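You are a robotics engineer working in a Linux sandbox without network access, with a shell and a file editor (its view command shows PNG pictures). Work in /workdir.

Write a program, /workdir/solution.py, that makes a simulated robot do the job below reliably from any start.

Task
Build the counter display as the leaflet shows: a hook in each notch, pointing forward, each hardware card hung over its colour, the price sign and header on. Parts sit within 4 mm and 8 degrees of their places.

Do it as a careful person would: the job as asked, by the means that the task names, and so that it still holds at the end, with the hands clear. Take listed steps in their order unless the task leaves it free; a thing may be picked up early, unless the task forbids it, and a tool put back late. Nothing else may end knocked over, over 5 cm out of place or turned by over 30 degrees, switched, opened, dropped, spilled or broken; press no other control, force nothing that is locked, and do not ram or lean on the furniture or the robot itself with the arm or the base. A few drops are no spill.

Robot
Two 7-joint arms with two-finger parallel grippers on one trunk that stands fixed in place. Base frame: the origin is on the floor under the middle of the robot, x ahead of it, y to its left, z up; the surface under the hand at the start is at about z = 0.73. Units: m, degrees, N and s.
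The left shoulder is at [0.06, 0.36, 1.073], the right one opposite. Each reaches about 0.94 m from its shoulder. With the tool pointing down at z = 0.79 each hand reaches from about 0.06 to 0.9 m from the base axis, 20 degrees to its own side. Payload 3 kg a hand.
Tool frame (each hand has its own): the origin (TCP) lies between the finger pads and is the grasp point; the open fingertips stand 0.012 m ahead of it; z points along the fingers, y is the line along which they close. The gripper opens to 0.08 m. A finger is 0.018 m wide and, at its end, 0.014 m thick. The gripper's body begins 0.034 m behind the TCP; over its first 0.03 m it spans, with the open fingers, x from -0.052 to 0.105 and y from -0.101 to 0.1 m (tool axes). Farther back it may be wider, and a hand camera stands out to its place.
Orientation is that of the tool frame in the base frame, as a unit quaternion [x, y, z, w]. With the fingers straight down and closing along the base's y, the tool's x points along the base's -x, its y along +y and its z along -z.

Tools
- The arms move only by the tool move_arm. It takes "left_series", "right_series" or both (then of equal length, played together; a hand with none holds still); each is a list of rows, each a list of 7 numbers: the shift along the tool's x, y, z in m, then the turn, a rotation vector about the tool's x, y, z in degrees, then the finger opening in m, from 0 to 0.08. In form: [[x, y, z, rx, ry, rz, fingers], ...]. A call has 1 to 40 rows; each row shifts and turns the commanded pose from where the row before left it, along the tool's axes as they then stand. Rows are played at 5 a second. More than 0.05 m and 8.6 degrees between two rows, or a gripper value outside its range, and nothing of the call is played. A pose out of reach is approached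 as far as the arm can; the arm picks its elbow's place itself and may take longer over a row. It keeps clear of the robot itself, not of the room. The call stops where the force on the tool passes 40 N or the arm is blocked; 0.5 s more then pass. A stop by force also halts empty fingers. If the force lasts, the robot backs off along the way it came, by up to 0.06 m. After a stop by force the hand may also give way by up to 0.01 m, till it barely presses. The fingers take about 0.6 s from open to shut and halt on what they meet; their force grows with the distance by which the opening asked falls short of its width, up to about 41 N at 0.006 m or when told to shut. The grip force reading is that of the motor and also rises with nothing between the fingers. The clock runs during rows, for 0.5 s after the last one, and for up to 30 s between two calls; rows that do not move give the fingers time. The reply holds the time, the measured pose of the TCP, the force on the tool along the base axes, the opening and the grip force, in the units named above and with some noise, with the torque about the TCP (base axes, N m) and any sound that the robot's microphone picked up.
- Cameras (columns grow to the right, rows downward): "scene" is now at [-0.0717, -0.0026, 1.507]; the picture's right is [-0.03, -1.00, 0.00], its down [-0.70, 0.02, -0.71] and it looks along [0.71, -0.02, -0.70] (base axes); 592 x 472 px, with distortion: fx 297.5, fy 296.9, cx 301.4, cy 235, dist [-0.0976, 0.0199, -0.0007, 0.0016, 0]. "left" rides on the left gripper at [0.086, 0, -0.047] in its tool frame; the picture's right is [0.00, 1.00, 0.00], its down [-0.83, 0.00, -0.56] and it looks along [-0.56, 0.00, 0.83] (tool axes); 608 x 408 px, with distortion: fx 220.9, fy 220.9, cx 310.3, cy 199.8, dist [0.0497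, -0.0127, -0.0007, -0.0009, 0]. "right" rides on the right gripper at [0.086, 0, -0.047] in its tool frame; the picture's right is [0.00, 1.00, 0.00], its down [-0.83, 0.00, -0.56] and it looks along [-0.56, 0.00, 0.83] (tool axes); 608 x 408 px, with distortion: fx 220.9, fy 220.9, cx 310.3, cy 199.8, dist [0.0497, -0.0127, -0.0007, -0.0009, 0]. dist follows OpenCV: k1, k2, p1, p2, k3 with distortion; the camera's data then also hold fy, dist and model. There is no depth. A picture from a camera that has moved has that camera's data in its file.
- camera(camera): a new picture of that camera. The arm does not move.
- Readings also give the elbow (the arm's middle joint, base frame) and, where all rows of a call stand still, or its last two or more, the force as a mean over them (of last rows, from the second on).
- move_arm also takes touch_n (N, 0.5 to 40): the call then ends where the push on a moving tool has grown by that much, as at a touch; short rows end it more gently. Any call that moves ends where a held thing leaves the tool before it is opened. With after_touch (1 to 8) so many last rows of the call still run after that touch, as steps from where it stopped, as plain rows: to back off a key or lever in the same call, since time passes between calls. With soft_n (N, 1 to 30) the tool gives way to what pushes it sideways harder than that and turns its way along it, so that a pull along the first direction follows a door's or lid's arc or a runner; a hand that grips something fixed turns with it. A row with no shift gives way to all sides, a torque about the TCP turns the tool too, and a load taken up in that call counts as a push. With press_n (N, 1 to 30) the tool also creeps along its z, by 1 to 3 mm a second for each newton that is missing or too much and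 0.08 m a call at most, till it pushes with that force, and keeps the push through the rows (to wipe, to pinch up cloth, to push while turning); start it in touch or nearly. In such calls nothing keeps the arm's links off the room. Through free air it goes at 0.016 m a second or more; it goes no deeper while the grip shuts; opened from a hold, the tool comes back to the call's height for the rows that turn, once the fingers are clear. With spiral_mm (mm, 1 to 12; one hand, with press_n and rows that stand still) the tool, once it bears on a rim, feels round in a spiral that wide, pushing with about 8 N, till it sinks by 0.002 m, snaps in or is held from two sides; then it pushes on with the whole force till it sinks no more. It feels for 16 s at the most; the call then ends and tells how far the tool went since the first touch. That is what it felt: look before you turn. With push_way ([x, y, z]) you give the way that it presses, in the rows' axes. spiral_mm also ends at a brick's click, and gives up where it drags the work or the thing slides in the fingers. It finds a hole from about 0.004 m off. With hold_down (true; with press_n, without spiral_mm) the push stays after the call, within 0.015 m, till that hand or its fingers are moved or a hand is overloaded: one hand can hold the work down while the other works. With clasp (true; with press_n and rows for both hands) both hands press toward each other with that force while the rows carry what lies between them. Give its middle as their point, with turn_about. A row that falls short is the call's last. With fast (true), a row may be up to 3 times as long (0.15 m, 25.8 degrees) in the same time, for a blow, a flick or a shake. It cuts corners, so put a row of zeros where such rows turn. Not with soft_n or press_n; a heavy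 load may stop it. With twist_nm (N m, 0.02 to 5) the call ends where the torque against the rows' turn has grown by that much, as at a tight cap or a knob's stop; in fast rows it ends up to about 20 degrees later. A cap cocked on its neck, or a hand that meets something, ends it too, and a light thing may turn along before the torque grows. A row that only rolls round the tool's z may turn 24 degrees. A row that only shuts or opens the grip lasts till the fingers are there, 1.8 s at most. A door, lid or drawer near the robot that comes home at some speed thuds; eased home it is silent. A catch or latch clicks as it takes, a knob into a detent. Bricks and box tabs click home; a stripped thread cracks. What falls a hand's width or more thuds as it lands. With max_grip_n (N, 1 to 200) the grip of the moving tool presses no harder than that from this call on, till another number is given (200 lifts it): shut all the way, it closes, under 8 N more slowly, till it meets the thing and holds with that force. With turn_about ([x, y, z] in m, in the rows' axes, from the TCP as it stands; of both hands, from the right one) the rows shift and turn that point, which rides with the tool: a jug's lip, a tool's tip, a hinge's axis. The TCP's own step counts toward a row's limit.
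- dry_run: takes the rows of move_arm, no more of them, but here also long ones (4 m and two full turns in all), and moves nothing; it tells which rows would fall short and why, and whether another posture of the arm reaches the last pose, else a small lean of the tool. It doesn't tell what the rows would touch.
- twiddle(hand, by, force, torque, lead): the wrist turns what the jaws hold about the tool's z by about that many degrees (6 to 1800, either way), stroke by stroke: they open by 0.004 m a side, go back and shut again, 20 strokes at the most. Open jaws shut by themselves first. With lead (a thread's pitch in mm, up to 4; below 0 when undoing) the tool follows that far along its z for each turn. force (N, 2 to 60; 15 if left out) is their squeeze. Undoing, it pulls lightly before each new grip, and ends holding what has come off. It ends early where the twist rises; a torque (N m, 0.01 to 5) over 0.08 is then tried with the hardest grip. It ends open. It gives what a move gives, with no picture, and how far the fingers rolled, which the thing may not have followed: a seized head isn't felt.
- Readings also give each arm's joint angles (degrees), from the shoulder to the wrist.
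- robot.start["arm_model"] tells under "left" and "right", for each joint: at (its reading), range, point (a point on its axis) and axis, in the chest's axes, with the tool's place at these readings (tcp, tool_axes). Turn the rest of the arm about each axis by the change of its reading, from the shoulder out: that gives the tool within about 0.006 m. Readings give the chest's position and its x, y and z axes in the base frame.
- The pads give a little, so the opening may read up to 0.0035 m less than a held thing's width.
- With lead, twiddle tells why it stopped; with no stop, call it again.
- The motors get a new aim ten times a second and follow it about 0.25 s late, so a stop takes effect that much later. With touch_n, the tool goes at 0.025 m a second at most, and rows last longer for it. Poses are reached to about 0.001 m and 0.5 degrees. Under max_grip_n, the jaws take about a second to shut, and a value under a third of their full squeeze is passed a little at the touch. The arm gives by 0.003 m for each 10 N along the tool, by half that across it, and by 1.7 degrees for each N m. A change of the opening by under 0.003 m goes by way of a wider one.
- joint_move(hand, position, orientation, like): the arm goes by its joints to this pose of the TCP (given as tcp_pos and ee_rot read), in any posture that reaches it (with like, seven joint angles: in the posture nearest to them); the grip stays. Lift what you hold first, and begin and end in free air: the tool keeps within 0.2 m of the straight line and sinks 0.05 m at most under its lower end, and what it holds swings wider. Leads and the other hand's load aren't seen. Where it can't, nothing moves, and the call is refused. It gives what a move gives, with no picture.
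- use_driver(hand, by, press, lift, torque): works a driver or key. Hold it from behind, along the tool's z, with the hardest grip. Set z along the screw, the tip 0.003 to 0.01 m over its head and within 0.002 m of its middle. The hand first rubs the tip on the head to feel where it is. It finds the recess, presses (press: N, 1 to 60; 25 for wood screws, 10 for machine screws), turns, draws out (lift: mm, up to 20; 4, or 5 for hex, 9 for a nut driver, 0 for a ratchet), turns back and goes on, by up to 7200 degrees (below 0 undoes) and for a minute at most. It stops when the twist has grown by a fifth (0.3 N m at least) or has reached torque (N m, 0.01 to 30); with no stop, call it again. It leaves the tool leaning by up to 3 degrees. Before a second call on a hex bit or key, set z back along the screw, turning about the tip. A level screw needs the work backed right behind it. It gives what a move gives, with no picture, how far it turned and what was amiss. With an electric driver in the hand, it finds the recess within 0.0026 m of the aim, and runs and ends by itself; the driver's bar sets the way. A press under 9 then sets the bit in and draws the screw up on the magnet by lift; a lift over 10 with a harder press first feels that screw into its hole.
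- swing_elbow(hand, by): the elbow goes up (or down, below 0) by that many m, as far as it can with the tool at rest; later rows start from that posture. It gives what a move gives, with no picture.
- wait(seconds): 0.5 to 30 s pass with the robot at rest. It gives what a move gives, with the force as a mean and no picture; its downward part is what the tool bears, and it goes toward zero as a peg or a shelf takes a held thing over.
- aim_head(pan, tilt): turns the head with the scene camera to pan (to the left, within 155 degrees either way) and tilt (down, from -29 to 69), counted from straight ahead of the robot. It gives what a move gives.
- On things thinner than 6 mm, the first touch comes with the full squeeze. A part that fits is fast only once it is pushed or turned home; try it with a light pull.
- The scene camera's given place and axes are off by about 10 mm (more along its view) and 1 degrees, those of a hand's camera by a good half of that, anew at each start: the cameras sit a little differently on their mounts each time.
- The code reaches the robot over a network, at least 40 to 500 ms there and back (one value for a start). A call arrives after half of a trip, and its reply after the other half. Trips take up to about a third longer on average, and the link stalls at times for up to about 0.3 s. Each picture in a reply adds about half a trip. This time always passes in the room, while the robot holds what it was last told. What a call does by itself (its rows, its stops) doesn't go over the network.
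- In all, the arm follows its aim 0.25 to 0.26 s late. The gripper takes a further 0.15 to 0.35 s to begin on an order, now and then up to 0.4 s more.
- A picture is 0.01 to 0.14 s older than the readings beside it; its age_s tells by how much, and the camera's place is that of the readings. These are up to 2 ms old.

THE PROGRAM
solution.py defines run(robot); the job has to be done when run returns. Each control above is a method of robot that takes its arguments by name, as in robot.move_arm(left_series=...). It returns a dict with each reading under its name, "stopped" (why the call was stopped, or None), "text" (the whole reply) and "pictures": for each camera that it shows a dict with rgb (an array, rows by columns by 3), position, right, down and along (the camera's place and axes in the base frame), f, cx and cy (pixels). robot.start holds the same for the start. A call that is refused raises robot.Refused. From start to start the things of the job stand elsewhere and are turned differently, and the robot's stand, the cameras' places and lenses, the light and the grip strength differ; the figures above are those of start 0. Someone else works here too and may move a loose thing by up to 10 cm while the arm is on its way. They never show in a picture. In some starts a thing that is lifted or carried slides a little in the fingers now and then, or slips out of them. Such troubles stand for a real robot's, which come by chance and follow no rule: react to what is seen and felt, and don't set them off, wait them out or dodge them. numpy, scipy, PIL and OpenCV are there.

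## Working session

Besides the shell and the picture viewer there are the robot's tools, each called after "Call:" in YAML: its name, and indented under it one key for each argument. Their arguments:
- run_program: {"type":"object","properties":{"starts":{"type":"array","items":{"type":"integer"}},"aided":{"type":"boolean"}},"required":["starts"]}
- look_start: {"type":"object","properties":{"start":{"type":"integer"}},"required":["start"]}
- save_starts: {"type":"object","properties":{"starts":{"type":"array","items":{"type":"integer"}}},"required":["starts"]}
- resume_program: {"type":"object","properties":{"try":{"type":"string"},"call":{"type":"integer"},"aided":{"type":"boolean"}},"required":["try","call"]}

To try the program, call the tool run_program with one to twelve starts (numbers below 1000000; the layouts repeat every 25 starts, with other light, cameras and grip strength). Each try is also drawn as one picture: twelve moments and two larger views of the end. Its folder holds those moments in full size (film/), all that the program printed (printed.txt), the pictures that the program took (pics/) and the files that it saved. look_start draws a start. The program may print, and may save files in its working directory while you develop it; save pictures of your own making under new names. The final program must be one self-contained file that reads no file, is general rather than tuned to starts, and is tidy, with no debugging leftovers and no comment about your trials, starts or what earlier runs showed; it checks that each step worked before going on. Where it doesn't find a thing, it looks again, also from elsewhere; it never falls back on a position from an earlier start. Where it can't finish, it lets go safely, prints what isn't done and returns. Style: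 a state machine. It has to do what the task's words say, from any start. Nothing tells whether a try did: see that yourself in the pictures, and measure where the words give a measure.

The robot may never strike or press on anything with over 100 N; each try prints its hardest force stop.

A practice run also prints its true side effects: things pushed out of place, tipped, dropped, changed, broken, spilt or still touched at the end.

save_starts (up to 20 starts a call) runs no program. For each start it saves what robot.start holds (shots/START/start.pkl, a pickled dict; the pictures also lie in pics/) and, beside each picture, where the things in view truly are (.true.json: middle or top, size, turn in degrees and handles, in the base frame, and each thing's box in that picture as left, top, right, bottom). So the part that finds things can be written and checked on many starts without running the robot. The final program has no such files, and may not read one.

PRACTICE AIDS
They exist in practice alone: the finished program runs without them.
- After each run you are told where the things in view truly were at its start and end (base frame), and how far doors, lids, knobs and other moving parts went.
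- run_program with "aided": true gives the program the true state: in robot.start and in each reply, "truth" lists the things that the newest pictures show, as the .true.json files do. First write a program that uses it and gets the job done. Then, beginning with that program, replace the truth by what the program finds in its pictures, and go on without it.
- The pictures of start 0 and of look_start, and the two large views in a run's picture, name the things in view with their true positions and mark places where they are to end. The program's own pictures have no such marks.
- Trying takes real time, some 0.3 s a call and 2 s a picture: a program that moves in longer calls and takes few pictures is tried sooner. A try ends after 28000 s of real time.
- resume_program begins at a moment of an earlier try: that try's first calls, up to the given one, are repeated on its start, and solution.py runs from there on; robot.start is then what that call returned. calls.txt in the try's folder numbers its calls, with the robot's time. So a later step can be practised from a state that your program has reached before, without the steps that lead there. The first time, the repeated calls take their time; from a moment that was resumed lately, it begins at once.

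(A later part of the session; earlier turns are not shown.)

```bash
cd /workdir && cat src/g_arm.py
```

```text
# ---------------------------------------------------------------- moving the arms

class Rig:
    """The robot with its latest readings."""

    def __init__(self, robot, world):
        self.robot, self.world, self.readings = robot, world, robot.start
        self.arms = [Arm(self, "left"), Arm(self, "right")]
        self.arms[0].other, self.arms[1].other = self.arms[::-1]

    def ask(self, control, **arguments):
        """Run one control and tell why it stopped early, if it did."""
        try:
            self.readings = getattr(self.robot, control)(**arguments)
        except self.robot.Refused as refusal:
            raise Trouble(f"{control} was refused: {refusal}") from None
        return self.readings["stopped"]


class Arm:
    """One arm. `aim` is the commanded pose; `load` is the part that it holds, and `grip` tells how."""

    def __init__(self, rig, side):
        self.rig, self.world, self.side, self.other = rig, rig.world, side, None
        start = rig.readings
        self.chain = Chain(start["arm_model"][side], pose(start["chest position"], np.array(start["chest axes"]).T))
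        self.outward = -self.chain.inward * Y
        self.aim, self.opening = self.pose, float(np.clip(self.width, 0, 0.08))
        self.load = self.grip = None
        parked = frame(self.chain.shoulder + (0.36, 0, -0.02) + 0.12 * self.outward, -Z, -X)
        self.parked = self.chain.solve(parked, self.chain.seeds(parked[None])[0, :1], 100)[0][0]

    def reading(self, name):
        return self.rig.readings[f"{self.side}_{name}"]

    @property
    def pose(self):
        return pose(self.reading("tcp_pos"), Rotation.from_quat(self.reading("ee_rot")).as_matrix())

    @property
    def posture(self):
        return np.radians(self.reading("joint angles"))

    @property
    def width(self):
        return self.reading("grip_width")

    @property
    def force(self):
        return np.array(self.reading("ft_force"))

    def hand(self):
        """The hand and what it holds, in the tool frame."""
        if self.load is None:
            return hand_boxes(self.width)
        return hand_boxes(self.width) + self.load.shape.solid.carried(inv(self.grip.poses[0]))

    def links(self, posture=None):
        centres = self.chain.balls((self.posture if posture is None else posture)[None])[0]
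        return Boxes([pose(c) for c in centres], np.outer(self.chain.ball_radii, np.ones(3)) * 0.9)

    def body(self):
        return self.links() + hand_boxes(self.width).carried(self.pose)

    def link_room(self, Q, obstacles):
        centres = self.chain.balls(Q)
        return (obstacles.distance(centres.reshape(-1, 3)).reshape(len(Q), -1) - self.chain.ball_radii).min(1)

    def room(self, Q, obstacles):
        """Least gap between the arm, with its load, and the obstacles in each posture."""
        return np.minimum(self.link_room(Q, obstacles), self.hand().gaps(self.chain.tool(Q), obstacles, 0.04))

    def reach(self, paths, obstacles, start=None):
        """For each path of tool poses, the best postures to follow it with and their cost (infinite if none)."""
        if start is None:
            seeds = self.chain.seeds(paths[:, 0])
            seeds = np.concatenate([seeds, np.tile(self.posture, (len(paths), 1, 1))], 1)
        else:
            seeds = np.tile(start, (len(paths), 1, 1))
        count = seeds.shape[1]
        Q = np.repeat(seeds.reshape(-1, 1, 7), paths.shape[1], 1)
        cost = np.zeros(len(Q))
        live = np.arange(len(Q))
        for k in range(paths.shape[1]):
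            if not len(live):
                break
            before = Q[live, max(k - 1, 0)]
            Q[live, k], good = self.chain.solve(paths[live // count, k], before)
            if k or start is not None:
                good &= np.abs(Q[live, k] - before).max(1) < np.radians(50)
            room = self.link_room(Q[live, k], obstacles)
            cost[live] = np.maximum(cost[live], self.chain.strain(Q[live, k]) + np.maximum(0.03 - room, 0) * 30)
            live = live[good & (room > 0.006)]
        cost = np.where(np.isin(np.arange(len(Q)), live), cost, np.inf) + 0.1 * np.abs(Q[:, 0] - self.posture).max(1)
        best = cost.reshape(-1, count).argmin(1) + count * np.arange(len(paths))
        return Q[best], cost[best]

    def route(self, goal):
        """Postures that lead to the goal with room to spare, if there are any."""
        if np.abs(goal - self.posture).max() < np.radians(0.3):
            return []
        obstacles = self.world.obstacles(self.load) + self.other.body()
        ends = np.array([self.posture, goal])
        end_poses, end_room = self.chain.tool(ends), self.room(ends, obstacles)
        targets, seeds = [], []
        for T, q in zip(end_poses, ends):
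            home = unit((self.chain.shoulder - T[:3, 3]) * (1, 1, 0))
            for offset in (0.06 * Z, 0.12 * Z + 0.05 * home, 0.2 * Z + 0.12 * home, 0.03 * Z + 0.12 * home,
                           -0.08 * T[:3, 2], 0.3 * Z + 0.2 * home):
                targets.append(moved(T, offset))
                seeds.append(q)
        vias, good = self.chain.solve(np.array(targets), seeds)
        middle = ends.mean(0) * (1, 0, 1, 0, 1, 1, 1) + np.radians([[0, a, 0, b, 0, 0, 0] for a, b in ((0, 100), (15, 85))])
        nodes = np.vstack([ends, vias[good], middle, self.parked])
        lever = np.array([0.8, 0.8, 0.5, 0.6, 0.3, 0.3, 0.2])

        @functools.cache
        def free(a, b):
            Q = np.linspace(nodes[a], nodes[b], 3 + int(np.abs(nodes[a] - nodes[b]) @ lever / 0.015))
            away = np.linalg.norm(self.chain.tool(Q)[:, None, :3, 3] - end_poses[:, :3, 3], axis=2)
            need = np.minimum((np.minimum(0.7 * end_room, end_room - 0.001) + 0.2 * away).min(1), 0.03)
            return bool((self.room(Q, obstacles) > need).all())

        lengths = np.abs(nodes[:, None] - nodes) @ lever + 0.3
        routes = [(0, *via, 1) for count in range(4) for via in itertools.permutations(range(2, len(nodes)), count)]
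        for route in sorted(routes, key=lambda r: sum(lengths[a, b] for a, b in zip(r, r[1:]))):
            if all(free(a, b) for a, b in zip(route, route[1:])):
                return nodes[list(route[1:])]
        return None

    def follow(self, way):
        for posture in way:
            self.swing(posture)

    def travel(self, goal):
        """Go to a posture by the joints, round all that is known to stand in the way."""
        way = self.route(goal)
        if way is None:
            raise Trouble(f"the {self.side} arm finds no free way")
        self.follow(way)

    def swing(self, posture):
        """Move straight by the joints; where the robot will not, go by halves and in the end by rows."""
        start = self.posture
        poses = self.chain.tool(np.linspace(start, posture, 9))
        points, target = poses[:, :3, 3], poses[-1]
        bulge = np.linalg.norm(points - np.linspace(points[0], points[-1], 9), axis=1).max()
        try:
            if bulge > 0.15 or points[:, 2].min() < points[[0, -1], 2].min() - 0.035:
                raise Trouble("the way bends too much for one move")
            stopped = self.rig.ask("joint_move", hand=self.side, position=target[:3, 3].tolist(),
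                                   orientation=Rotation.from_matrix(target[:3, :3]).as_quat().tolist(),
                                   like=np.degrees(posture).tolist())
        except Trouble:
            if np.abs(posture - start).max() > np.radians(30):
                self.swing((start + posture) / 2)
                return self.swing(posture)
            stopped = self.glide(*poses[2::2])
        else:
            self.arrive(target, stopped)
        if stopped or gap(self.pose, target)[0] > 0.01:
            raise Trouble(f"the {self.side} arm was stopped on its way: {stopped}")

    def parked_now(self):
        return np.abs(self.parked - self.posture).max() < np.radians(8)

    def park(self):
        if not self.parked_now():
            self.travel(self.parked)

    def arrive(self, target, stopped):
        """Keep track of the commanded pose and of the load after a move."""
        distance, degrees = gap(self.pose, target)
        self.aim = self.pose if stopped or distance > 0.004 or degrees > 2 else target
        if self.load is not None:
            self.load.pose = self.pose @ inv(self.grip.poses[0])
            if self.width < 0.4 * self.grip.widths[0]:
                lost, self.load = self.load, None
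                self.world.lose(lost)
                raise Trouble(f"the {lost.name} has slipped out of the {self.side} hand")

    def glide(self, *targets, step=0.02, opening=None, **options):
        """Move the tool in straight lines through the targets; tells why it stopped early, if it did."""
        self.opening = self.opening if opening is None else float(min(opening, 0.08))
        poses = [self.aim]
        for target in targets:
            distance, degrees = gap(poses[-1], target)
            count = int(max(1, np.ceil(distance / step), np.ceil(degrees / 6)))
            poses += [between(poses[-1], target, (k + 1) / count) for k in range(count)]
        for first in range(0, len(poses) - 1, 40):
            stretch = poses[first:first + 41]
            steps = [untwist(inv(a) @ b) for a, b in zip(stretch, stretch[1:])]
            rows = [[*v[:3].tolist(), *np.degrees(v[3:]).tolist(), self.opening] for v in steps]
            stopped = self.rig.ask("move_arm", **{f"{self.side}_series": rows}, **options)
            self.arrive(stretch[-1], stopped)
            if stopped:
                return stopped
        return None

    def settle(self, target, within=0.0003):
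        """Take out what is left of the tool's lag behind a pose in free air."""
        for _ in range(3):
            distance, degrees = gap(self.pose, target)
            if distance < within and degrees < 0.25:
                break
            self.glide(self.aim @ inv(self.pose) @ target)

    def feel(self, *targets, step=0.004, force=5):
        """Move so that the tool truly passes through the targets, and end at a touch; tells whether it touched."""
        lag = self.aim @ inv(self.pose)
        return bool(self.glide(*[lag @ target for target in targets], step=step, touch_n=force))

    def fingers(self, opening):
        if abs(min(opening, 0.08) - self.opening) > 5e-4:
            self.glide(self.aim, opening=opening)

    def withdraw(self, distance):
        return distance > 0 and self.feel(self.pose @ shift(z=-distance), step=0.005, force=8)

    def hold(self, part, grip, tool):
        """Note that the fingers hold a part, with the tool at this pose in its frame."""
        self.load, part.pose = part, self.pose @ inv(tool)
        firm = part.kind.pinch(tool[None], grip.widths[0])[2] & grip.sound
        self.grip = grip.but(poses=tool[None], takes=tool[None], spans=grip.widths, firm=firm)

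    def release(self):
        self.load = None
        self.fingers(self.grip.widths[0] + 2 * FINGER_SPARE)
```

```bash
cd /workdir && cat src/h_plan.py
```

```text
# ---------------------------------------------------------------- choosing grips and stations

SPOTS = np.array([shift(x, y) @ turn(Z, degrees) for x in np.arange(-0.15, 0.05, 0.015)
                  for y in np.arange(-0.4, 0.41, 0.025) for degrees in range(0, 360, 30)])


class Site:
    """Where a part is taken from or brought to; `way` lists the offsets by which it leaves that pose."""

    def __init__(self, T, way=(0.05 * Z,), place=None):
        self.pose, self.way, self.place = T, np.array(way, float), place

    def paths(self, grips):
        """Tool poses for each grip: drawn back, at the part, then along its way out."""
        at = self.pose @ grips
        return np.stack([at @ shift(z=-STANDOFF), at] + [moved(at, offset) for offset in self.way], 1)


def sites_at(world, place):
    """The sites of a place, one for each way round that its part fits."""
    seat = world.seat(place) @ shift(z=place.drop)
    return [Site(seat @ twin, (place.way - place.drop * Z) @ seat[:3, :3].T, place) for twin in place.kind.twins]


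def site_of(world, part):
    """A part's present site: it leaves upward, unless it is a card that hangs on a hook."""
    for place in world.places:
        if part.kind is place.kind is CARD and place.supports[0].part:
            seat = world.seat(place)
            if part.miss(seat)[0] < 0.035:
                way = apply(seat, place.way) - part.pose[:3, 3]
                return Site(part.pose, [offset for offset in way if offset @ seat[:3, 0] < 0.002] or way[-1:])
    return Site(part.pose)


class Leg:
    """One transfer by one arm: its grip, its destination and its postures there."""

    def __init__(self, part, arm, grip, destination, postures, score):
        self.part, self.arm, self.grip = part, arm, grip
        self.destination, self.postures, self.score = destination, postures, score


def families(grips):
    """A number for each way of facing the part and place along it."""
    keys = np.c_[np.round(grips.takes[:, :3, :3].reshape(-1, 9) * 20), np.round(grips.points / 0.03)]
    return np.unique(keys + 0.0, axis=0, return_inverse=True)[1].ravel()


def distinct(grips, scores, most):
    """Indices of the best grips, with only one of each family."""
    order = np.argsort(-scores)[:np.isfinite(scores).sum()]
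    return order[np.sort(np.unique(families(grips.only(order)), return_index=True)[1])][:most] if len(order) else order


class Planner:
    """Finds a grip that suits both ends of a transfer, if need be with the part set down between."""

    def __init__(self, rig, part, things=None):
        self.rig, self.world, self.part, self.kind = rig, rig.world, part, part.kind
        self.ground, self.things = self.world.ground(), self.world.things(part) if things is None else things
        self.obstacles = self.ground + self.things

    def rate(self, arm, grips, site):
        """How well each grip suits a site, before the arm's postures are known."""
        scores = arm.chain.ease(site.paths(grips.poses)).min(1)
        if site.place:
            scores[~grips.firm] = -np.inf
        live = np.flatnonzero(np.isfinite(scores))
        clear = grips.only(live).gaps(site.pose, self.ground, 0.002) > 0.0007
        scores[live[~clear]] = -np.inf
        live = live[clear]
        room = grips.only(live).gaps(site.pose, self.things, 0.005)
        for offset, share in itertools.product(site.way, (0.3, 0.65, 1)):
            room = np.minimum(room, grips.only(live).gaps(moved(site.pose, share * offset), self.things, 0.005, 0))
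        scores[live] += np.where(room > 0.0007, (room - 0.005) * 100, -np.inf)
        return scores

    def feasible(self, arm, grips, scores, site):
        """Indices of the rated grips that the arm has postures for, and their scores less the cost of these."""
        chosen = distinct(grips, scores, 60)
        if not len(chosen):
            return chosen, np.zeros(0)
        family = families(grips)
        costs = np.full(family.max() + 1, np.inf)
        costs[family[chosen]] = arm.reach(site.paths(grips.poses[chosen]), self.obstacles)[1]
        scores = scores - costs[family]
        return np.flatnonzero(np.isfinite(scores)), scores[np.isfinite(scores)]

    def askew(self):
        """Grips in which the open fingers stand askew to the part, which turns into line as they shut."""
        T, solid, grips = self.part.pose, self.kind.shape.solid, self.kind.grips
        grips = grips.only(np.abs((T @ grips.poses)[:, 2, 1]) < 0.7)
        grips = grips.only((T @ grips.poses)[:, 2, 2] < 0.1)
        closing = grips.poses[:, :3, 1]
        found = grips.only([])
        for axes, degrees in itertools.product((np.tile(T[2, :3], (len(grips), 1)), unit(np.cross(T[2, :3], closing))),
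                                               (-33, -22, -11, 11, 22, 33)):
            turns = twist(np.c_[grips.points, np.radians(degrees) * axes]) @ twist(np.c_[-grips.points, 0 * axes])
            skew = grips.but(takes=turns @ grips.poses, merits=grips.merits - 1 - abs(degrees) / 20, firm=grips.firm & False)
            skew = skew.only(np.isfinite([arm.chain.ease(T @ skew.takes) for arm in self.rig.arms]).any(0))
            skew = skew.only(skew.taking().gaps(T, self.ground, 0.002, 0) > 0)
            for width in np.unique(skew.widths):
                these = skew.only(skew.widths == width)
                for pad in (0, 4):
                    these = these.only(finger_boxes(width - 0.001).only([pad]).gaps(these.takes, solid, 0.001) < -0.001)
                turned = T @ these.takes @ inv(these.poses)
                these = these.only((solid.gaps(turned, self.things, 0.001) > -0.002)
                                   & (self.world.sunk(self.kind.shape, turned) < 0.007))
                for span in np.arange(width + 0.002, 0.073, 0.004):
                    these = these.but(spans=np.full(len(these), span))
                    clear = hand_boxes(span + 0.003, STANDOFF, 0.004).gaps(these.takes, solid, 0.001) > 0
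                    found, these = found + these.only(clear), these.only(~clear)
        return found

    def pinned(self, things):
        """Whether one of the things lies on the part."""
        way = site_of(self.world, self.part).way[0]
        gaps = self.part.shape.solid.gaps(np.array([moved(self.part.pose, share * way) for share in np.linspace(0, 1, 25)]),
                                          things, 0.001)
        return gaps.min() < min(gaps[0], 0) - 0.0025

    def sources(self, askew=False):
        """For each arm that holds the part or can take it: its grips and their scores."""
        for arm in self.rig.arms:
            if arm.load is self.part:
                return [(arm, arm.grip, np.zeros(1))]
        site, found = site_of(self.world, self.part), []
        if self.pinned(self.things):
            return []
        grips = self.askew() if askew else self.kind.grips
        merits = grips.merits - 1.5 * sum(np.abs(grips.takes[:, :3, :3] - miss[:3, :3]).max((1, 2)) < 0.3
                                          for miss in self.part.misses)
        for arm in self.rig.arms:
            good, scores = self.feasible(arm, grips.taking(), self.rate(arm, grips.taking(), site) + merits, site)
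            if len(good):
                found.append((arm, grips.only(good), scores))
        return found

    def any_sources(self):
        return self.sources() or self.sources(askew=True)

    def endings(self, sites):
        """For each arm and each site, the grips with which it can bring the part there, and their scores."""
        grips, found = self.kind.grips, []
        for arm, site in itertools.product(self.rig.arms, sites):
            good, scores = self.feasible(arm, grips, self.rate(arm, grips, site) + grips.merits, site)
            if len(good):
                found.append((arm, grips.only(good), scores))
        return found

    def direct(self, sources, sites):
        """The best leg from the sources straight to one of the sites."""
        legs = []
        for (arm, grips, scores), site in itertools.product(sources, sites):
            scores = scores + self.rate(arm, grips, site)
            chosen = distinct(grips, scores, 12)
            if len(chosen):
                bring, costs = arm.reach(site.paths(grips.poses[chosen]), self.obstacles)
                legs += [Leg(self.part, arm, grips.only([k]), site, postures, scores[k] - cost)
                         for k, postures, cost in zip(chosen, bring, costs) if np.isfinite(cost)]
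        return max(legs, key=lambda leg: leg.score, default=None)

    def spots(self, shunned, rest):
        """Free places on the board to set the part down in one way, and their merits."""
        shape, board = self.kind.shape, self.world.board
        poses = SPOTS @ rest
        corners = poses[:, :2, :3] @ shape.corners.T + poses[:, :2, 3:]
        poses = board @ poses[(np.abs(corners).max(2) < BOARD.high[:2] - 0.006).all(1)]
        room = Boxes([pose(shape.middle)], [(shape.high - shape.low) / 2]).gaps(poses, self.things + shunned, 0.05)
        middles = poses[:, :3, :3] @ shape.middle + poses[:, :3, 3]
        merits = room * 15 - np.abs(middles[:, 1] - board[1, 3]) - np.linalg.norm(middles - self.part.middle, axis=1)
        return poses[room > 0.008], merits[room > 0.008]

    def promise(self, options, poses):
        """A quick guess at how well the best of the grips suits each pose; all these rest in the same way."""
        best = np.full(len(poses), -np.inf)
        for arm, grips, scores in options if len(poses) else ():
            chosen = distinct(grips, np.where(grips.gaps(poses[0], self.ground, 0.002) > 0.0007, scores, -np.inf), 30)
            if len(chosen):
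                best = np.maximum(best, (arm.chain.ease(poses[:, None] @ grips.poses[chosen]) + scores[chosen]).max(1))
        return best

    def by_stop(self, sources, endings, stations=(), later=None, shunned=Boxes()):
        """A leg to a station, or to a spot on the board, from which one of the endings can take the part on.

        `later` is a planner for things as they will stand by then."""
        later = later or self
        spots = [later.spots(self.things + shunned, rest) for rest in self.kind.stable]
        promise = np.concatenate([self.promise(sources, poses) + self.promise(endings, poses) for poses, _ in spots])
        poses, merits = map(np.concatenate, zip(*spots))
        order = np.argsort(-(merits + promise))[:np.isfinite(promise).sum()]
        order = order[np.unique(np.geomspace(1, len(order), 200).astype(int)) - 1] if len(order) else order
        found = []
        for site, merit in [(site, 1) for site in stations] + [(Site(poses[k], [0.04 * Z]), merits[k]) for k in order]:
            suits = all(any(np.isfinite(planner.rate(arm, grips, site)).any() for arm, grips, _ in options)
                        for planner, options in ((later, endings), (self, sources)))
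            first = suits and self.direct(sources, [site])
            second = first and later.direct(endings, [site])
            if second:
                first.score += second.score + merit
                found.append(first)
            if len(found) >= 8:
                break
        return max(found, key=lambda leg: leg.score, default=None)

    def aside(self, sources, sites, later=None, shunned=Boxes()):
        """A leg to a spot from which the part can be brought to one of the sites, or at least be taken again."""
        later = later or self
        anyhow = [(arm, self.kind.grips.only(self.kind.grips.firm), self.kind.grips.merits[self.kind.grips.firm])
                  for arm in self.rig.arms]
        endings = later.endings(sites)
        return (endings and self.by_stop(sources, endings, (), later, shunned)) or self.by_stop(sources, anyhow, (), later, shunned)

    def anywhere(self, arm):
        """A leg that lays the held part on a free spot, tilted no more than it is now."""
        poses, merits = self.spots(Boxes(), self.kind.resting(self.part.pose[2, :3]))
        merits = merits + arm.chain.ease(poses @ arm.grip.poses[0]) - [gap(T, self.part.pose)[1] / 100 for T in poses]
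        for T, rise in itertools.product(poses[np.argsort(-merits)[:20]], (0, 0.01, 0.025)):
            leg = self.direct(self.sources(), [Site(moved(T, rise * Z), [0.04 * Z])])
            if leg:
                return leg
        return None


class Strategy:
    """Decides which part to move next and where to: first those that the display would shut in, then the next in order.

    It answers with errands: a function that plans a leg from where the part is, and the leg that it gives now."""

    def __init__(self, rig):
        self.rig, self.world = rig, rig.world
        self.verdicts, self.slack = {}, 0.0

    def planner(self, part):
        """A planner for things as they stand; the hand may push loose parts aside by the slack."""
        loose = self.world.loose(part)
        small = [other for other in loose if other.kind in (HOOK, CARD)]
        return Planner(self.rig, part, sum((other.solid.grown(-self.slack) for other in small), self.world.things(part, *small)))

    def alone(self, part, filled=()):
        """A planner for the part with all loose parts gone and these places filled."""
        built = [place.kind.shape.solid.carried(self.world.board @ place.home).grown(0.003) for place in filled if not place.part]
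        return Planner(self.rig, part, sum(built, self.world.things(part, *self.world.loose())))

    def at_its_turn(self, part):
        places = self.world.places
        return self.alone(part, places[:max(k for k, place in enumerate(places) if place.takes(part))])

    def places_for(self, part):
        return [place for place in self.world.places if place.takes(part) and not place.part]

    def endangered(self, part):
        """Whether the part will be out of reach when its turn has come."""
        T, verdict = self.verdicts.get(part, (None, None))
        if T is None or part.miss(T)[0] > 0.003 or part.miss(T)[1] > 3:
            verdict = not self.at_its_turn(part).sources()
            self.verdicts[part] = part.pose, verdict
        return verdict

    def in_the_way(self, place, part):
        """The loose parts that lie where this one has to pass into the place."""
        poses = sites_at(self.world, place)[0].paths(np.eye(4)[None])[0, 1:]
        return [other for other in self.world.loose(part) if part.shape.solid.gaps(poses, other.solid, 0.002).min() < 0]

    def send(self, part, place):
        """The next leg on a part's way to a place, if need be by way of a like place or of the board."""
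        planner, sites = self.planner(part), sites_at(self.world, place)
        sources = planner.any_sources()
        leg = sources and planner.direct(sources, sites)
        endings = sources and not leg and planner.endings(sites)
        if endings:
            stations = [site for other in self.places_for(part) if other is not place and part.kind is POST
                        and not self.in_the_way(other, part) for site in sites_at(self.world, other)]
            leg = planner.by_stop(sources, endings, stations) or planner.aside(sources, [])
        return leg

    def clear(self, part, shunned=Boxes()):
        """The next leg on a part's way to a spot where it can be had at its turn."""
        planner = self.planner(part)
        sources = planner.any_sources()
        sites = [site for place in self.places_for(part)[:1] for site in sites_at(self.world, place)]
        return sources and planner.aside(sources, sites, self.at_its_turn(part), shunned)

    def hindrances(self, part, T, options):
        """For a few of the grips on the part at T: the loose parts in the hand's way, and the room that it needs."""
        found = []
        for _, grips, scores in options:
            for k in distinct(grips, scores, 30):
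                hand = hand_boxes(grips.spans[k] + 2 * FINGER_SPARE, STANDOFF, 0.005).carried(T @ grips.takes[k])
                hand += hand.carried(shift(z=0.04))
                others = [other for other in self.world.loose(part) if hand.gaps(np.eye(4)[None], other.solid, 0.002)[0] < 0.001]
                found.append((len(others) - 0.1 * scores[k], others, hand))
        return [(others, hand) for _, others, hand in sorted(found, key=lambda option: option[0])]

    def unblock(self, part, hindrances, place, depth=2):
        """An errand that takes one of the hindrances out of the way; `place` is the one that is due."""
        tried = set()
        for others, hand in hindrances:
            for other in others:
                if other not in tried:
                    tried.add(other)
                    plans = [functools.partial(self.clear, other, hand.grown(0.01))]
                    if place.takes(other) and self.alone(part, [place]).any_sources():
                        plans.insert(0, functools.partial(self.send, other, place))
                    errand = first_of(plans) or depth and self.uncover(other, place, depth - 1)
                    if errand:
                        return errand
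        return None

    def uncover(self, part, place, depth=2):
        """An errand that helps the hand to get at the part."""
        planner = self.planner(part)
        lying_on = [other for other in self.world.loose(part) if planner.pinned(other.solid)]
        if lying_on:
            return self.unblock(part, [(lying_on, part.solid.grown(0.05))], place, depth)
        if not planner.any_sources():
            return self.unblock(part, self.hindrances(part, part.pose, self.alone(part).any_sources()), place, depth)
        return None

    def rescue(self, place):
        """An errand that gets a part away from where it would be out of reach later."""
        errands = (first_of([functools.partial(self.clear, part)]) or self.uncover(part, place)
                   for part in self.world.loose() if not place.takes(part) and self.endangered(part))
        return next(filter(None, errands), None)

    def fill(self, place):
        """An errand that brings a part nearer to the place."""
        later = self.world.places[self.world.places.index(place):]
        parts = self.world.loose() + [other.part for other in later if other.part and other.kind is POST]
        parts = [part for part in parts if place.takes(part)]
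        for part in parts:
            intruders = [other for other in self.in_the_way(place, part) if other not in parts]
            if intruders:
                return self.unblock(part, [(intruders, Boxes())], place)
        parts = [part for part in parts if not self.in_the_way(place, part)]
        errands = [first_of([functools.partial(self.send, part, place)]) for part in parts]
        if any(errands):
            return max(filter(None, errands), key=lambda errand: errand[1].score + 10 * (errand[1].destination.place is place))
        site = sites_at(self.world, place)[0]
        errands = (self.uncover(part, place)
                   or self.unblock(part, self.hindrances(part, site.pose, self.alone(part).endings([site])), place)
                   for part in parts)
        return next(filter(None, errands), None)

    def errand(self, place):
        """What to do next while this place is due."""
        for step in (self.rescue, self.fill):
            for self.slack in (0.0, 0.003, 0.007):
                errand = step(place)
                if errand:
                    return errand
        return None


def first_of(plans):
    """The first plan that yields a leg, and that leg."""
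    for plan in plans:
        leg = plan()
        if leg:
            return plan, leg
    return None
```

```bash
cd /workdir && cat src/i_eyes.py src/j_build.py
```

```text
# ---------------------------------------------------------------- looking

# Where the left camera stands, what it looks at (mm, in the board's frame) and where its picture's down points.
HIGH_VIEWS = [((-250, 400, 310), (-90, 380, 0), X), ((-30, 330, 300), (20, 100, 0), -Y), ((110, 400, 330), (110, 380, 0), -X),
              ((90, 130, 330), (70, 100, 0), -X), ((-150, 80, 330), (-120, 80, 0), -X), ((-170, 200, 300), (50, 150, 0), X),
              ((-50, 20, 300), (0, 220, 0), Y)]
CLOSE_VIEWS = [((30, 130, 170), (55, 20, 16), -Y), ((30, 20, 190), (55, 20, 16), -X), ((-20, -40, 160), (55, 40, 16), X + Y)]
SIGHT_WAYS = np.array([(turn(Z, round_about) @ turn(Y, -up))[:3, 0] for up in (20, 35, 50, 65, 80) for round_about in range(0, 360, 20)])


class Eyes:
    """Takes pictures and keeps the world in step with them; `views` holds those since a part was last moved."""

    def __init__(self, rig):
        self.rig, self.world, self.views = rig, rig.world, []
        pictures = rig.readings["pictures"]
        self.lenses = {camera: Lens(picture) for camera, picture in pictures.items()}
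        self.mounts = {arm: inv(arm.pose) @ given_pose(pictures[arm.side]) for arm in rig.arms}
        self.random = np.random.default_rng(0)

    def picture(self, camera, blockers):
        view = View(self.rig.robot.camera(camera=camera)["pictures"][camera], self.lenses[camera], blockers)
        view.weigh_colours(self.world.drawn())
        return view

    def shoot(self, arm):
        view = self.picture(arm.side, finger_boxes(arm.width).carried(arm.pose) + arm.other.body())
        self.views = self.views[-21:] + [view]
        return view

    def shoot_from(self, arm, cameras):
        """Take a picture from the first of the camera poses that the arm can get to."""
        tools = cameras @ inv(self.mounts[arm])
        obstacles = self.world.obstacles() + arm.other.body()
        tools = tools[np.isfinite(arm.chain.ease(tools))]
        tools = tools[arm.hand().gaps(tools, obstacles, 0.03) > 0.018][:24]
        if not len(tools):
            return None
        postures, costs = arm.reach(tools[:, None], obstacles)
        for posture in postures[costs < 2.5][:4, 0]:
            way = arm.route(posture)
            if way is not None:
                arm.follow(way)
                return self.shoot(arm)
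        return None

    def tour(self, stops, scatter=0.0):
        """Take a picture with each hand from each of the stops, or from as near to it as there is room."""
        for arm in self.rig.arms:
            mirror = np.array([1, arm.outward[1], 1])
            for eye, target, down in stops:
                eye, target = apply(self.world.board, np.array([eye, target]) * mirror / 1000)
                eye += scatter * self.random.uniform(-1, 1, 3) * (1, 1, 0)
                home = unit((arm.chain.shoulder - eye) * (1, 1, 0))
                shifts = sorted((rise * Z + pull * home for rise in np.arange(0, 0.1, 0.015) for pull in np.arange(0, 0.2, 0.02)),
                                key=np.linalg.norm)
                self.shoot_from(arm, np.array([frame(eye + v, target - eye - v, np.cross(down * mirror, target - eye - v))
                                               for v in shifts]))
            arm.park()

    def look_at(self, points, distance, arms=None):
        """Take a picture of the points from a side where they are in sight and have not been seen from yet."""
        middle = points.mean(0)
        earlier = [unit(view.eye - middle) for view in self.views
                   if np.linalg.norm(view.eye - middle) < 1.6 * distance and view.project(middle)[1]]
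        novelty = np.array([min([angle(way, other) for other in earlier] + [50]) / 50 for way in SIGHT_WAYS])
        screens = sum((arm.body() for arm in self.rig.arms if arm.load), self.world.drawn()).grown(-0.002)
        screens = screens.only(screens.distances(points).min(0) > 0.0025)
        in_sight = np.array([1 - screens.hide(points, middle + distance * way).mean() for way in SIGHT_WAYS])
        cameras = np.array([[frame(middle + distance * further * way, -way, np.cross(way, Z)) @ turn(Z, roll)
                             for further in (1, 1.35) for roll in range(0, 360, 45)] for way in SIGHT_WAYS])
        merits = (3 * in_sight + 1.5 * novelty + 0.5 * SIGHT_WAYS[:, 2])[:, None] - np.repeat((0, 0.5), 8)
        options = []
        for arm in arms or self.rig.arms:
            tools = cameras.reshape(-1, 4, 4) @ inv(self.mounts[arm])
            scores = (merits.ravel() + arm.chain.ease(tools) - np.linalg.norm(tools[:, :3, 3] - arm.pose[:3, 3], axis=1)
                      + 0.15 * np.einsum("nij,ij->n", tools[:, :3, :3], arm.pose[:3, :3]))
            options.append((scores.max(), arm, cameras.reshape(-1, 4, 4)[np.argsort(-scores)[:500]]))
        for _, arm, best in sorted(options, key=lambda option: -option[0]):
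            if not arm.other.load:
                arm.other.park()
            view = self.shoot_from(arm, best)
            if view:
                return view
        return None

    def find_board(self):
        """Find the plinth roughly: with the head's camera, turned this way and that, or else with a hand's."""
        level = TABLE_HEIGHT - BOARD.low[2] + (PLINTH_TOP + 1) / 1000
        for pan, tilt in ((0, 45), (0, 35), (20, 45), (-20, 45), (0, 58)):
            self.rig.ask("aim_head", pan=pan, tilt=tilt)
            found = find_patches(self.picture("scene", Boxes()), level)
            if found:
                return found[0]
        for arm, ahead in itertools.product(self.rig.arms, (0.75, 0.6, 0.9)):
            eye, target = np.array([0.45, 0, 1.15]) + 0.1 * arm.outward, np.array([ahead, 0, level])
            arm.other.park()
            view = self.shoot_from(arm, frame(eye, target - eye, -Y)[None])
            found = view and find_patches(view, level)
            if found:
                return found[0]
        raise Trouble("the plinth is nowhere to be seen")

    def calibrate(self, roughly):
        """Find where the board lies and how the hands' cameras sit, from the plinth in all the views."""
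        if roughly:
            level = apply(self.world.board, Z * (PLINTH_TOP + 1) / 1000)[2]
            sightings = [(view, *patch) for view in self.views for found in [find_patches(view, level)] if found for patch in found[1]]
            if min(sum(view.lens is self.lenses[arm.side] for view, _, _ in sightings) for arm in self.rig.arms) < 8:
                self.world.board = None
                raise Trouble("the hands' cameras see too little of the plinth")
            self.world.board = align_patches(self.world.board, sightings)
        plinth = Guess(PLINTH, self.world.board, spread_of(5, (0.01, 0.01, 1)))
        others = sum((part.shape.shown.carried(part.pose) for part in self.world.known()), Boxes())
        adjust([plinth], self.views, others, lenses=[self.lenses[arm.side] for arm in self.rig.arms])
        self.world.board = plinth.pose
        for view in self.views:
            view.weigh_colours(self.world.drawn())

    def survey(self, scatter):
        """Look over the whole table; the first time, also find the board and the leaflet."""
        first = self.world.leaflet.pose is None
        if self.world.board is None:
            self.world.board = self.find_board()
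        self.views = []
        self.tour(HIGH_VIEWS, scatter)
        if first:
            self.calibrate(roughly=True)
            self.world.leaflet.pose = Finder(self.world, self.world.leaflet, self.views).leaflet().pose
        doubtful = self.update()
        if first:
            self.tour(CLOSE_VIEWS)
            self.calibrate(roughly=False)
            for part in self.world.known(self.world.leaflet):
                self.follow(part, self.views, part.pose)
        self.inspect(doubtful)

    def follow(self, part, views, *poses):
        """Refine a part's pose if the views bear it out; tells how far they do."""
        finder = Finder(self.world, part, views)
        guess = finder.follow(*poses)
        trust = finder.trust(guess) if guess else -1.0
        if trust > 0:
            part.pose = guess.pose
        return trust

    def confirm(self, part, views):
        """Whether the views show the part about where it was, or else too little of it to tell."""
        return self.follow(part, views, part.pose) > -0.5 or not Finder(self.world, part, views).shows(part.pose)

    def search(self, part):
        """Seek a part all over the views; tells how far the find is to be trusted."""
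        finder = Finder(self.world, part, self.views)
        seats = [self.world.seat(place) for place in self.world.places
                 if place.takes(part) and all(support.part for support in place.supports) and not place.part]
        guess = finder.search([part.last_seen] * (part.last_seen is not None) + seats + finder.seeds(10))
        part.pose = guess and guess.pose
        return finder.trust(guess) if guess else -1.0

    def update(self):
        """Check the parts that the views show and seek those that are lost; gives the finds that are in doubt."""
        for part in self.world.known(self.world.leaflet):
            if Finder(self.world, part, self.views).shows(part.pose) and self.follow(part, self.views, part.pose) <= 0:
                self.world.lose(part)
        doubtful = [part for part in self.world.parts if part.pose is None and 0 < self.search(part) < 1]
        self.world.take_stock()
        return doubtful

    def inspect(self, parts):
        """Have a closer look at each of the parts, from two sides, and fit it afresh."""
        for part in parts:
            points = apply(part.pose, part.shape.skin[:30])
            for _ in range(2):
                self.look_at(points, 0.12 + 0.4 * np.ptp(part.shape.corners))
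            self.world.lose(part)
            self.search(part)
        self.world.take_stock()

    def look_around(self, point):
        """Look at the surroundings of a point, and at the board below it, from three sides."""
        self.views = []
        below = np.r_[point[:2], self.world.board[2, 3] + 0.01]
        ring = np.array([below + 0.07 * turn(Z, degrees)[:3, 0] for degrees in range(0, 360, 30)] + 4 * [point])
        for _ in range(3):
            self.look_at(ring, 0.25)
        self.inspect(self.update())

    def check_hold(self, arm):
        """Measure how the held part sits in the fingers; tells how far it is from where it was thought to be."""
        part, before, views = arm.load, arm.load.pose, [self.shoot(arm)]
        finder = Finder(self.world, part, views)
        guess = finder.in_hand(arm.pose, arm.grip.widths[0])
        if finder.trust(guess, held=True) > 0:
            part.pose = guess.pose
            arm.hold(part, arm.grip, inv(part.pose) @ arm.pose)
        views[0].blockers += part.solid
        return part.miss(before)

    def check_seat(self, arm, place):
        """Measure what carries a place in the arm's latest views; gives the pose in which a part fits it."""
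        views = [view for view in self.views if view.lens is self.lenses[arm.side]][-3:]
        parts = [support.part for support in place.supports]
        if not parts:
            plinth = Guess(PLINTH, self.world.board, spread_of((1.2, 1.2, 0.6), 0.15), self.world.seat(place))
            others = sum((part.shape.shown.carried(part.pose) for part in self.world.known(arm.load)), Boxes())
            adjust([plinth], views, others, steady=views[-1:])
            return plinth.pose @ place.home
        guesses = [Guess(part.shape, part.pose, spread_of(1, 1 if part.kind is HOOK else 0.3)) for part in parts]
        adjust(guesses, views, self.world.drawn(arm.load, *parts), steady=views[-1:])
        for part, guess in zip(parts, guesses):
            part.pose = guess.pose
        return self.world.seat(place)


# ---------------------------------------------------------------- the job

State = enum.Enum("State", "SURVEY SEARCH CHOOSE APPROACH GRIP LIFT ROUTE CARRY FIT SET_DOWN RELEASE VERIFY "
                           "RECOVER INSPECT FINISH DONE")

MOST_SETBACKS, MOST_TROUBLES, MOST_SEARCHES = 18, 40, 4
NUDGES = np.array([(0, 0), (0, 0), (1, 0), (-1, 0), (0, 1), (0, -1), (2, 0), (-2, 0), (1, 1), (-1, -1), (1, -1), (-1, 1)]) * 1.2


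class Builder:
    """The state machine. Each state is a method that does one step, checks it and names the next state."""

    def __init__(self, robot):
        self.world = World()
        self.rig = Rig(robot, self.world)
        self.eyes, self.strategy = Eyes(self.rig), Strategy(self.rig)
        self.place = self.plan = self.leg = self.seat = self.way_out = None
        self.surveys = self.searches = self.troubles = self.mishaps = 0
        self.inspected = False

    def run(self, state=State.SURVEY):
        while state is not State.DONE:
            try:
                state = getattr(self, state.name.lower())()
            except Trouble as trouble:
                print(f"{state.name.lower()}: {trouble}")
                self.troubles += 1
                state = State.DONE if state is State.FINISH else State.RECOVER if self.troubles < MOST_TROUBLES else State.FINISH
        undone = [place.name for place in self.world.places if not place.part]
        print("Not done: " + ", ".join(undone) if undone else "The display is built.")

    @property
    def arm(self):
        return self.leg.arm

    @property
    def part(self):
        return self.leg.part

    def survey(self):
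        for arm in self.rig.arms:
            arm.park()
        self.surveys += 1
        self.eyes.survey(scatter=0.05 * (self.surveys > 1))
        return State.CHOOSE

    def search(self):
        """Seek the lost parts: first round where they were last seen, then all over the table."""
        self.searches += 1
        lost = [part for part in self.world.parts if part.pose is None and part.last_seen is not None]
        if self.searches > 1 or not lost:
            return State.SURVEY
        self.eyes.look_around(apply(lost[0].last_seen, lost[0].shape.middle))
        return State.CHOOSE

    def choose(self):
        lost = [part for part in self.world.parts if part.pose is None and not part.missing]
        if lost and self.searches < MOST_SEARCHES:
            return State.SEARCH
        for part in lost:
            part.missing = True
        self.searches = self.mishaps = 0
        self.place = next((place for place in self.world.places if not place.part and place.setbacks < MOST_SETBACKS
                           and all(support.part for support in place.supports)), None)
        if self.place is None:
            return State.FINISH if self.inspected else State.INSPECT
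        errand = self.strategy.errand(self.place)
        self.place.setbacks += 1 if errand else MOST_SETBACKS // 2
        if not errand:
            return State.SURVEY
        self.plan, self.leg = errand
        self.inspected = False
        return State.APPROACH

    def approach(self):
        """Bring the open hand up to the part, and see that the part is where it was thought to be."""
        arm, part, grip, expected = self.arm, self.part, self.leg.grip, self.part.pose
        arm.other.park()
        postures, costs = arm.reach(site_of(self.world, part).paths(grip.takes), self.world.obstacles(part))
        if not np.isfinite(costs[0]):
            raise self.missed("is out of reach")
        arm.fingers(grip.spans[0] + 2 * FINGER_SPARE)
        arm.travel(postures[0, 0])
        views = []
        for back in (STANDOFF, 0.028):
            if views and arm.feel(part.pose @ grip.takes[0] @ shift(z=-back)):
                raise self.missed("is not free to be taken")
            views.append(self.eyes.shoot(arm))
            if not self.eyes.confirm(part, views):
                self.world.lose(part)
                raise Trouble(f"the {part.name} is not where it was")
            if not within(part.miss(expected), 0.003, 5):
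                arm.withdraw(STANDOFF - back)
                return State.CHOOSE
        return State.GRIP

    def missed(self, why):
        self.part.misses.append(self.leg.grip.takes[0])
        return Trouble(f"the {self.part.name} {why}")

    def grip(self):
        arm, part, grip = self.arm, self.part, self.leg.grip
        target = part.pose @ grip.takes[0]
        if arm.feel(target @ shift(z=-0.004)) or arm.feel(target, step=0.0013, force=3):
            if (inv(target) @ arm.pose)[2, 3] < -0.003:
                raise self.missed("is not free to be taken")
            arm.glide(arm.pose @ shift(z=-0.0004))
        else:
            arm.settle(target, 0.0005)
        self.eyes.views = []
        arm.fingers(0)
        if not -0.0037 < arm.width - grip.widths[0] < 0.002 or arm.width < 0.4 * grip.widths[0]:
            width = arm.width
            arm.fingers(max(grip.spans[0], width) + 2 * FINGER_SPARE)
            self.world.lose(part)
            raise self.missed(f"is not in the fingers as it should be: they stand at {1000 * width:.1f} mm")
        self.way_out = site_of(self.world, part).way
        self.world.vacate(part)
        arm.hold(part, grip, grip.poses[0] @ shift(z=(inv(target) @ arm.pose)[2, 3]))
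        return State.LIFT

    def lift(self):
        if self.arm.feel(*[moved(self.arm.pose, offset) for offset in self.way_out], force=10):
            self.arm.release()
            self.world.lose(self.part)
            raise self.missed("is caught on something")
        self.eyes.check_hold(self.arm)
        return State.ROUTE

    def route(self):
        """See where the part can go as it now sits in the fingers."""
        planner, site = self.strategy.planner(self.part), self.leg.destination
        sites = [site] if site.place else [site, Site(moved(site.pose, 0.0025 * Z), site.way)]
        self.mishaps += 1
        leg = self.mishaps < 5 and (next(filter(None, (planner.direct(planner.sources(), [site]) for site in sites)), None)
                                    or self.plan())
        self.leg = leg or planner.anywhere(self.arm) or self.leg
        if self.leg.destination is site and not leg:
            raise Trouble(f"there is nowhere to bring the {self.part.name}")
        return State.CARRY

    def carry(self):
        self.arm.travel(self.leg.postures[-1])
        if not within(self.eyes.check_hold(self.arm), 0.0025, 4) and self.mishaps < 6:
            return State.ROUTE
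        return State.FIT if self.leg.destination.place else State.SET_DOWN

    def tool_for(self, offset):
        """The tool's pose with the held part at this offset from its seat."""
        seat = self.seat @ pose(offset)
        return min((seat @ twin for twin in self.part.kind.twins), key=lambda T: gap(T, self.part.pose)[1]) @ self.arm.grip.poses[0]

    def fit(self):
        """Line the part up with its place by sight and feel it in; if it meets a rim, try a little to the side."""
        arm, place = self.arm, self.leg.destination.place
        way = [*place.way[-2::-1], Z * (place.drop or -0.004)]
        self.seat = self.eyes.check_seat(arm, place)
        for nudge in NUDGES @ np.diag(place.play)[place.play > 0]:
            if arm.feel(self.tool_for(way[0] + nudge)):
                raise self.missed("meets something before its place")
            arm.settle(self.tool_for(way[0] + nudge))
            if not within(self.eyes.check_hold(arm), 0.004, 6):
                arm.feel(self.tool_for(place.way[-1]))
                return State.ROUTE
            self.seat = self.eyes.check_seat(arm, place)
            arm.settle(self.tool_for(way[0] + nudge))
            arm.feel(*[self.tool_for(offset + nudge) for offset in way[1:]], step=0.0015, force=4)
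            short = np.linalg.norm(arm.pose[:3, 3] - self.tool_for(Z * place.drop + nudge)[:3, 3])
            if short < 0.0045:
                return State.RELEASE
            arm.feel(*[self.tool_for(offset + nudge) for offset in way[-2::-1] if np.linalg.norm(offset) > short], force=15)
        raise self.missed("does not go into its place")

    def set_down(self):
        target = self.leg.destination.pose @ self.arm.grip.poses[0]
        if not self.arm.feel(moved(target, 0.005 * Z), force=3):
            self.arm.feel(moved(target, -0.012 * Z), step=0.0013, force=2.5)
        self.seat = self.leg.destination.pose
        return State.RELEASE

    def release(self):
        self.arm.release()
        self.eyes.views = []
        if self.arm.withdraw(STANDOFF):
            raise Trouble("the hand has met something as it drew back")
        return State.VERIFY

    def verify(self):
        """See that the part has come to rest where it should."""
        part, place = self.part, self.leg.destination.place
        self.eyes.shoot(self.arm)
        poses = [part.pose] + [min((self.seat @ twin for twin in part.kind.twins), key=lambda T: gap(T, part.pose)[1])]
        strict = (0.0018, 3) if part.kind is POST else (0.003, 6)
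        for second_look in (False, True):
            if second_look:
                self.eyes.look_at(apply(part.pose, part.shape.skin[:30]), 0.12 + 0.4 * np.ptp(part.shape.corners), [self.arm])
            seen = self.eyes.follow(part, self.eyes.views, *poses[::-1]) > 0
            if seen and (not place or within(part.miss(self.world.board @ place.home), *strict)):
                break
        if not seen:
            self.world.lose(part)
            raise Trouble(f"the {part.name} is not where it was let go")
        if place and within(part.miss(self.world.board @ place.home), *(strict if place.tries < 2 else TOLERANCE)):
            place.part = part
        elif place:
            place.tries += 1
            print(f"the {part.name} sits badly and is taken again")
        return State.CHOOSE

    def recover(self):
        """Get the hands free, with any part set down, and have a fresh look."""
        self.mishaps += 1
        for arm in self.rig.arms:
            if arm.load and self.mishaps < 9:
                if self.mishaps < 8:
                    self.plan = functools.partial(self.strategy.clear, arm.load)
                    planner = self.strategy.planner(arm.load)
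                    arm.feel(moved(arm.pose, 0.02 * Z))
                    leg = self.plan() or planner.anywhere(arm)
                    if leg:
                        self.leg = leg
                        return State.CARRY
            if arm.load:
                self.let_go(arm)
            if not arm.parked_now():
                arm.withdraw(0.04)
        if self.world.leaflet.pose is None:
            return State.SURVEY
        if all(part.pose is not None or part.missing for part in self.world.parts) and self.leg:
            self.eyes.look_around(self.part.middle if self.part.pose is not None else self.arm.pose[:3, 3])
        return State.CHOOSE

    def let_go(self, arm):
        """Lower the held part till it touches, and open the fingers."""
        part = arm.load
        arm.feel(moved(arm.pose, Z * (TABLE_HEIGHT - apply(part.pose, part.shape.corners)[:, 2].min())), force=3)
        arm.release()
        self.world.lose(part)

    def inspect(self):
        """Look the finished display over."""
        self.eyes.views = []
        for arm, side in zip(self.rig.arms, (1, -1)):
            points = apply(self.world.board, [(0.055, side * y, z) for y in (0.03, 0.1, 0.15) for z in (0.05, 0.13, 0.19)])
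            for _ in range(2):
                self.eyes.look_at(points, 0.22, [arm])
        self.eyes.inspect(self.eyes.update())
        self.inspected = True
        return State.CHOOSE

    def finish(self):
        for arm in self.rig.arms:
            if arm.load:
                self.let_go(arm)
                arm.withdraw(STANDOFF)
        for arm in self.rig.arms:
            arm.park()
        return State.DONE


def run(robot):
    Builder(robot).run()
```

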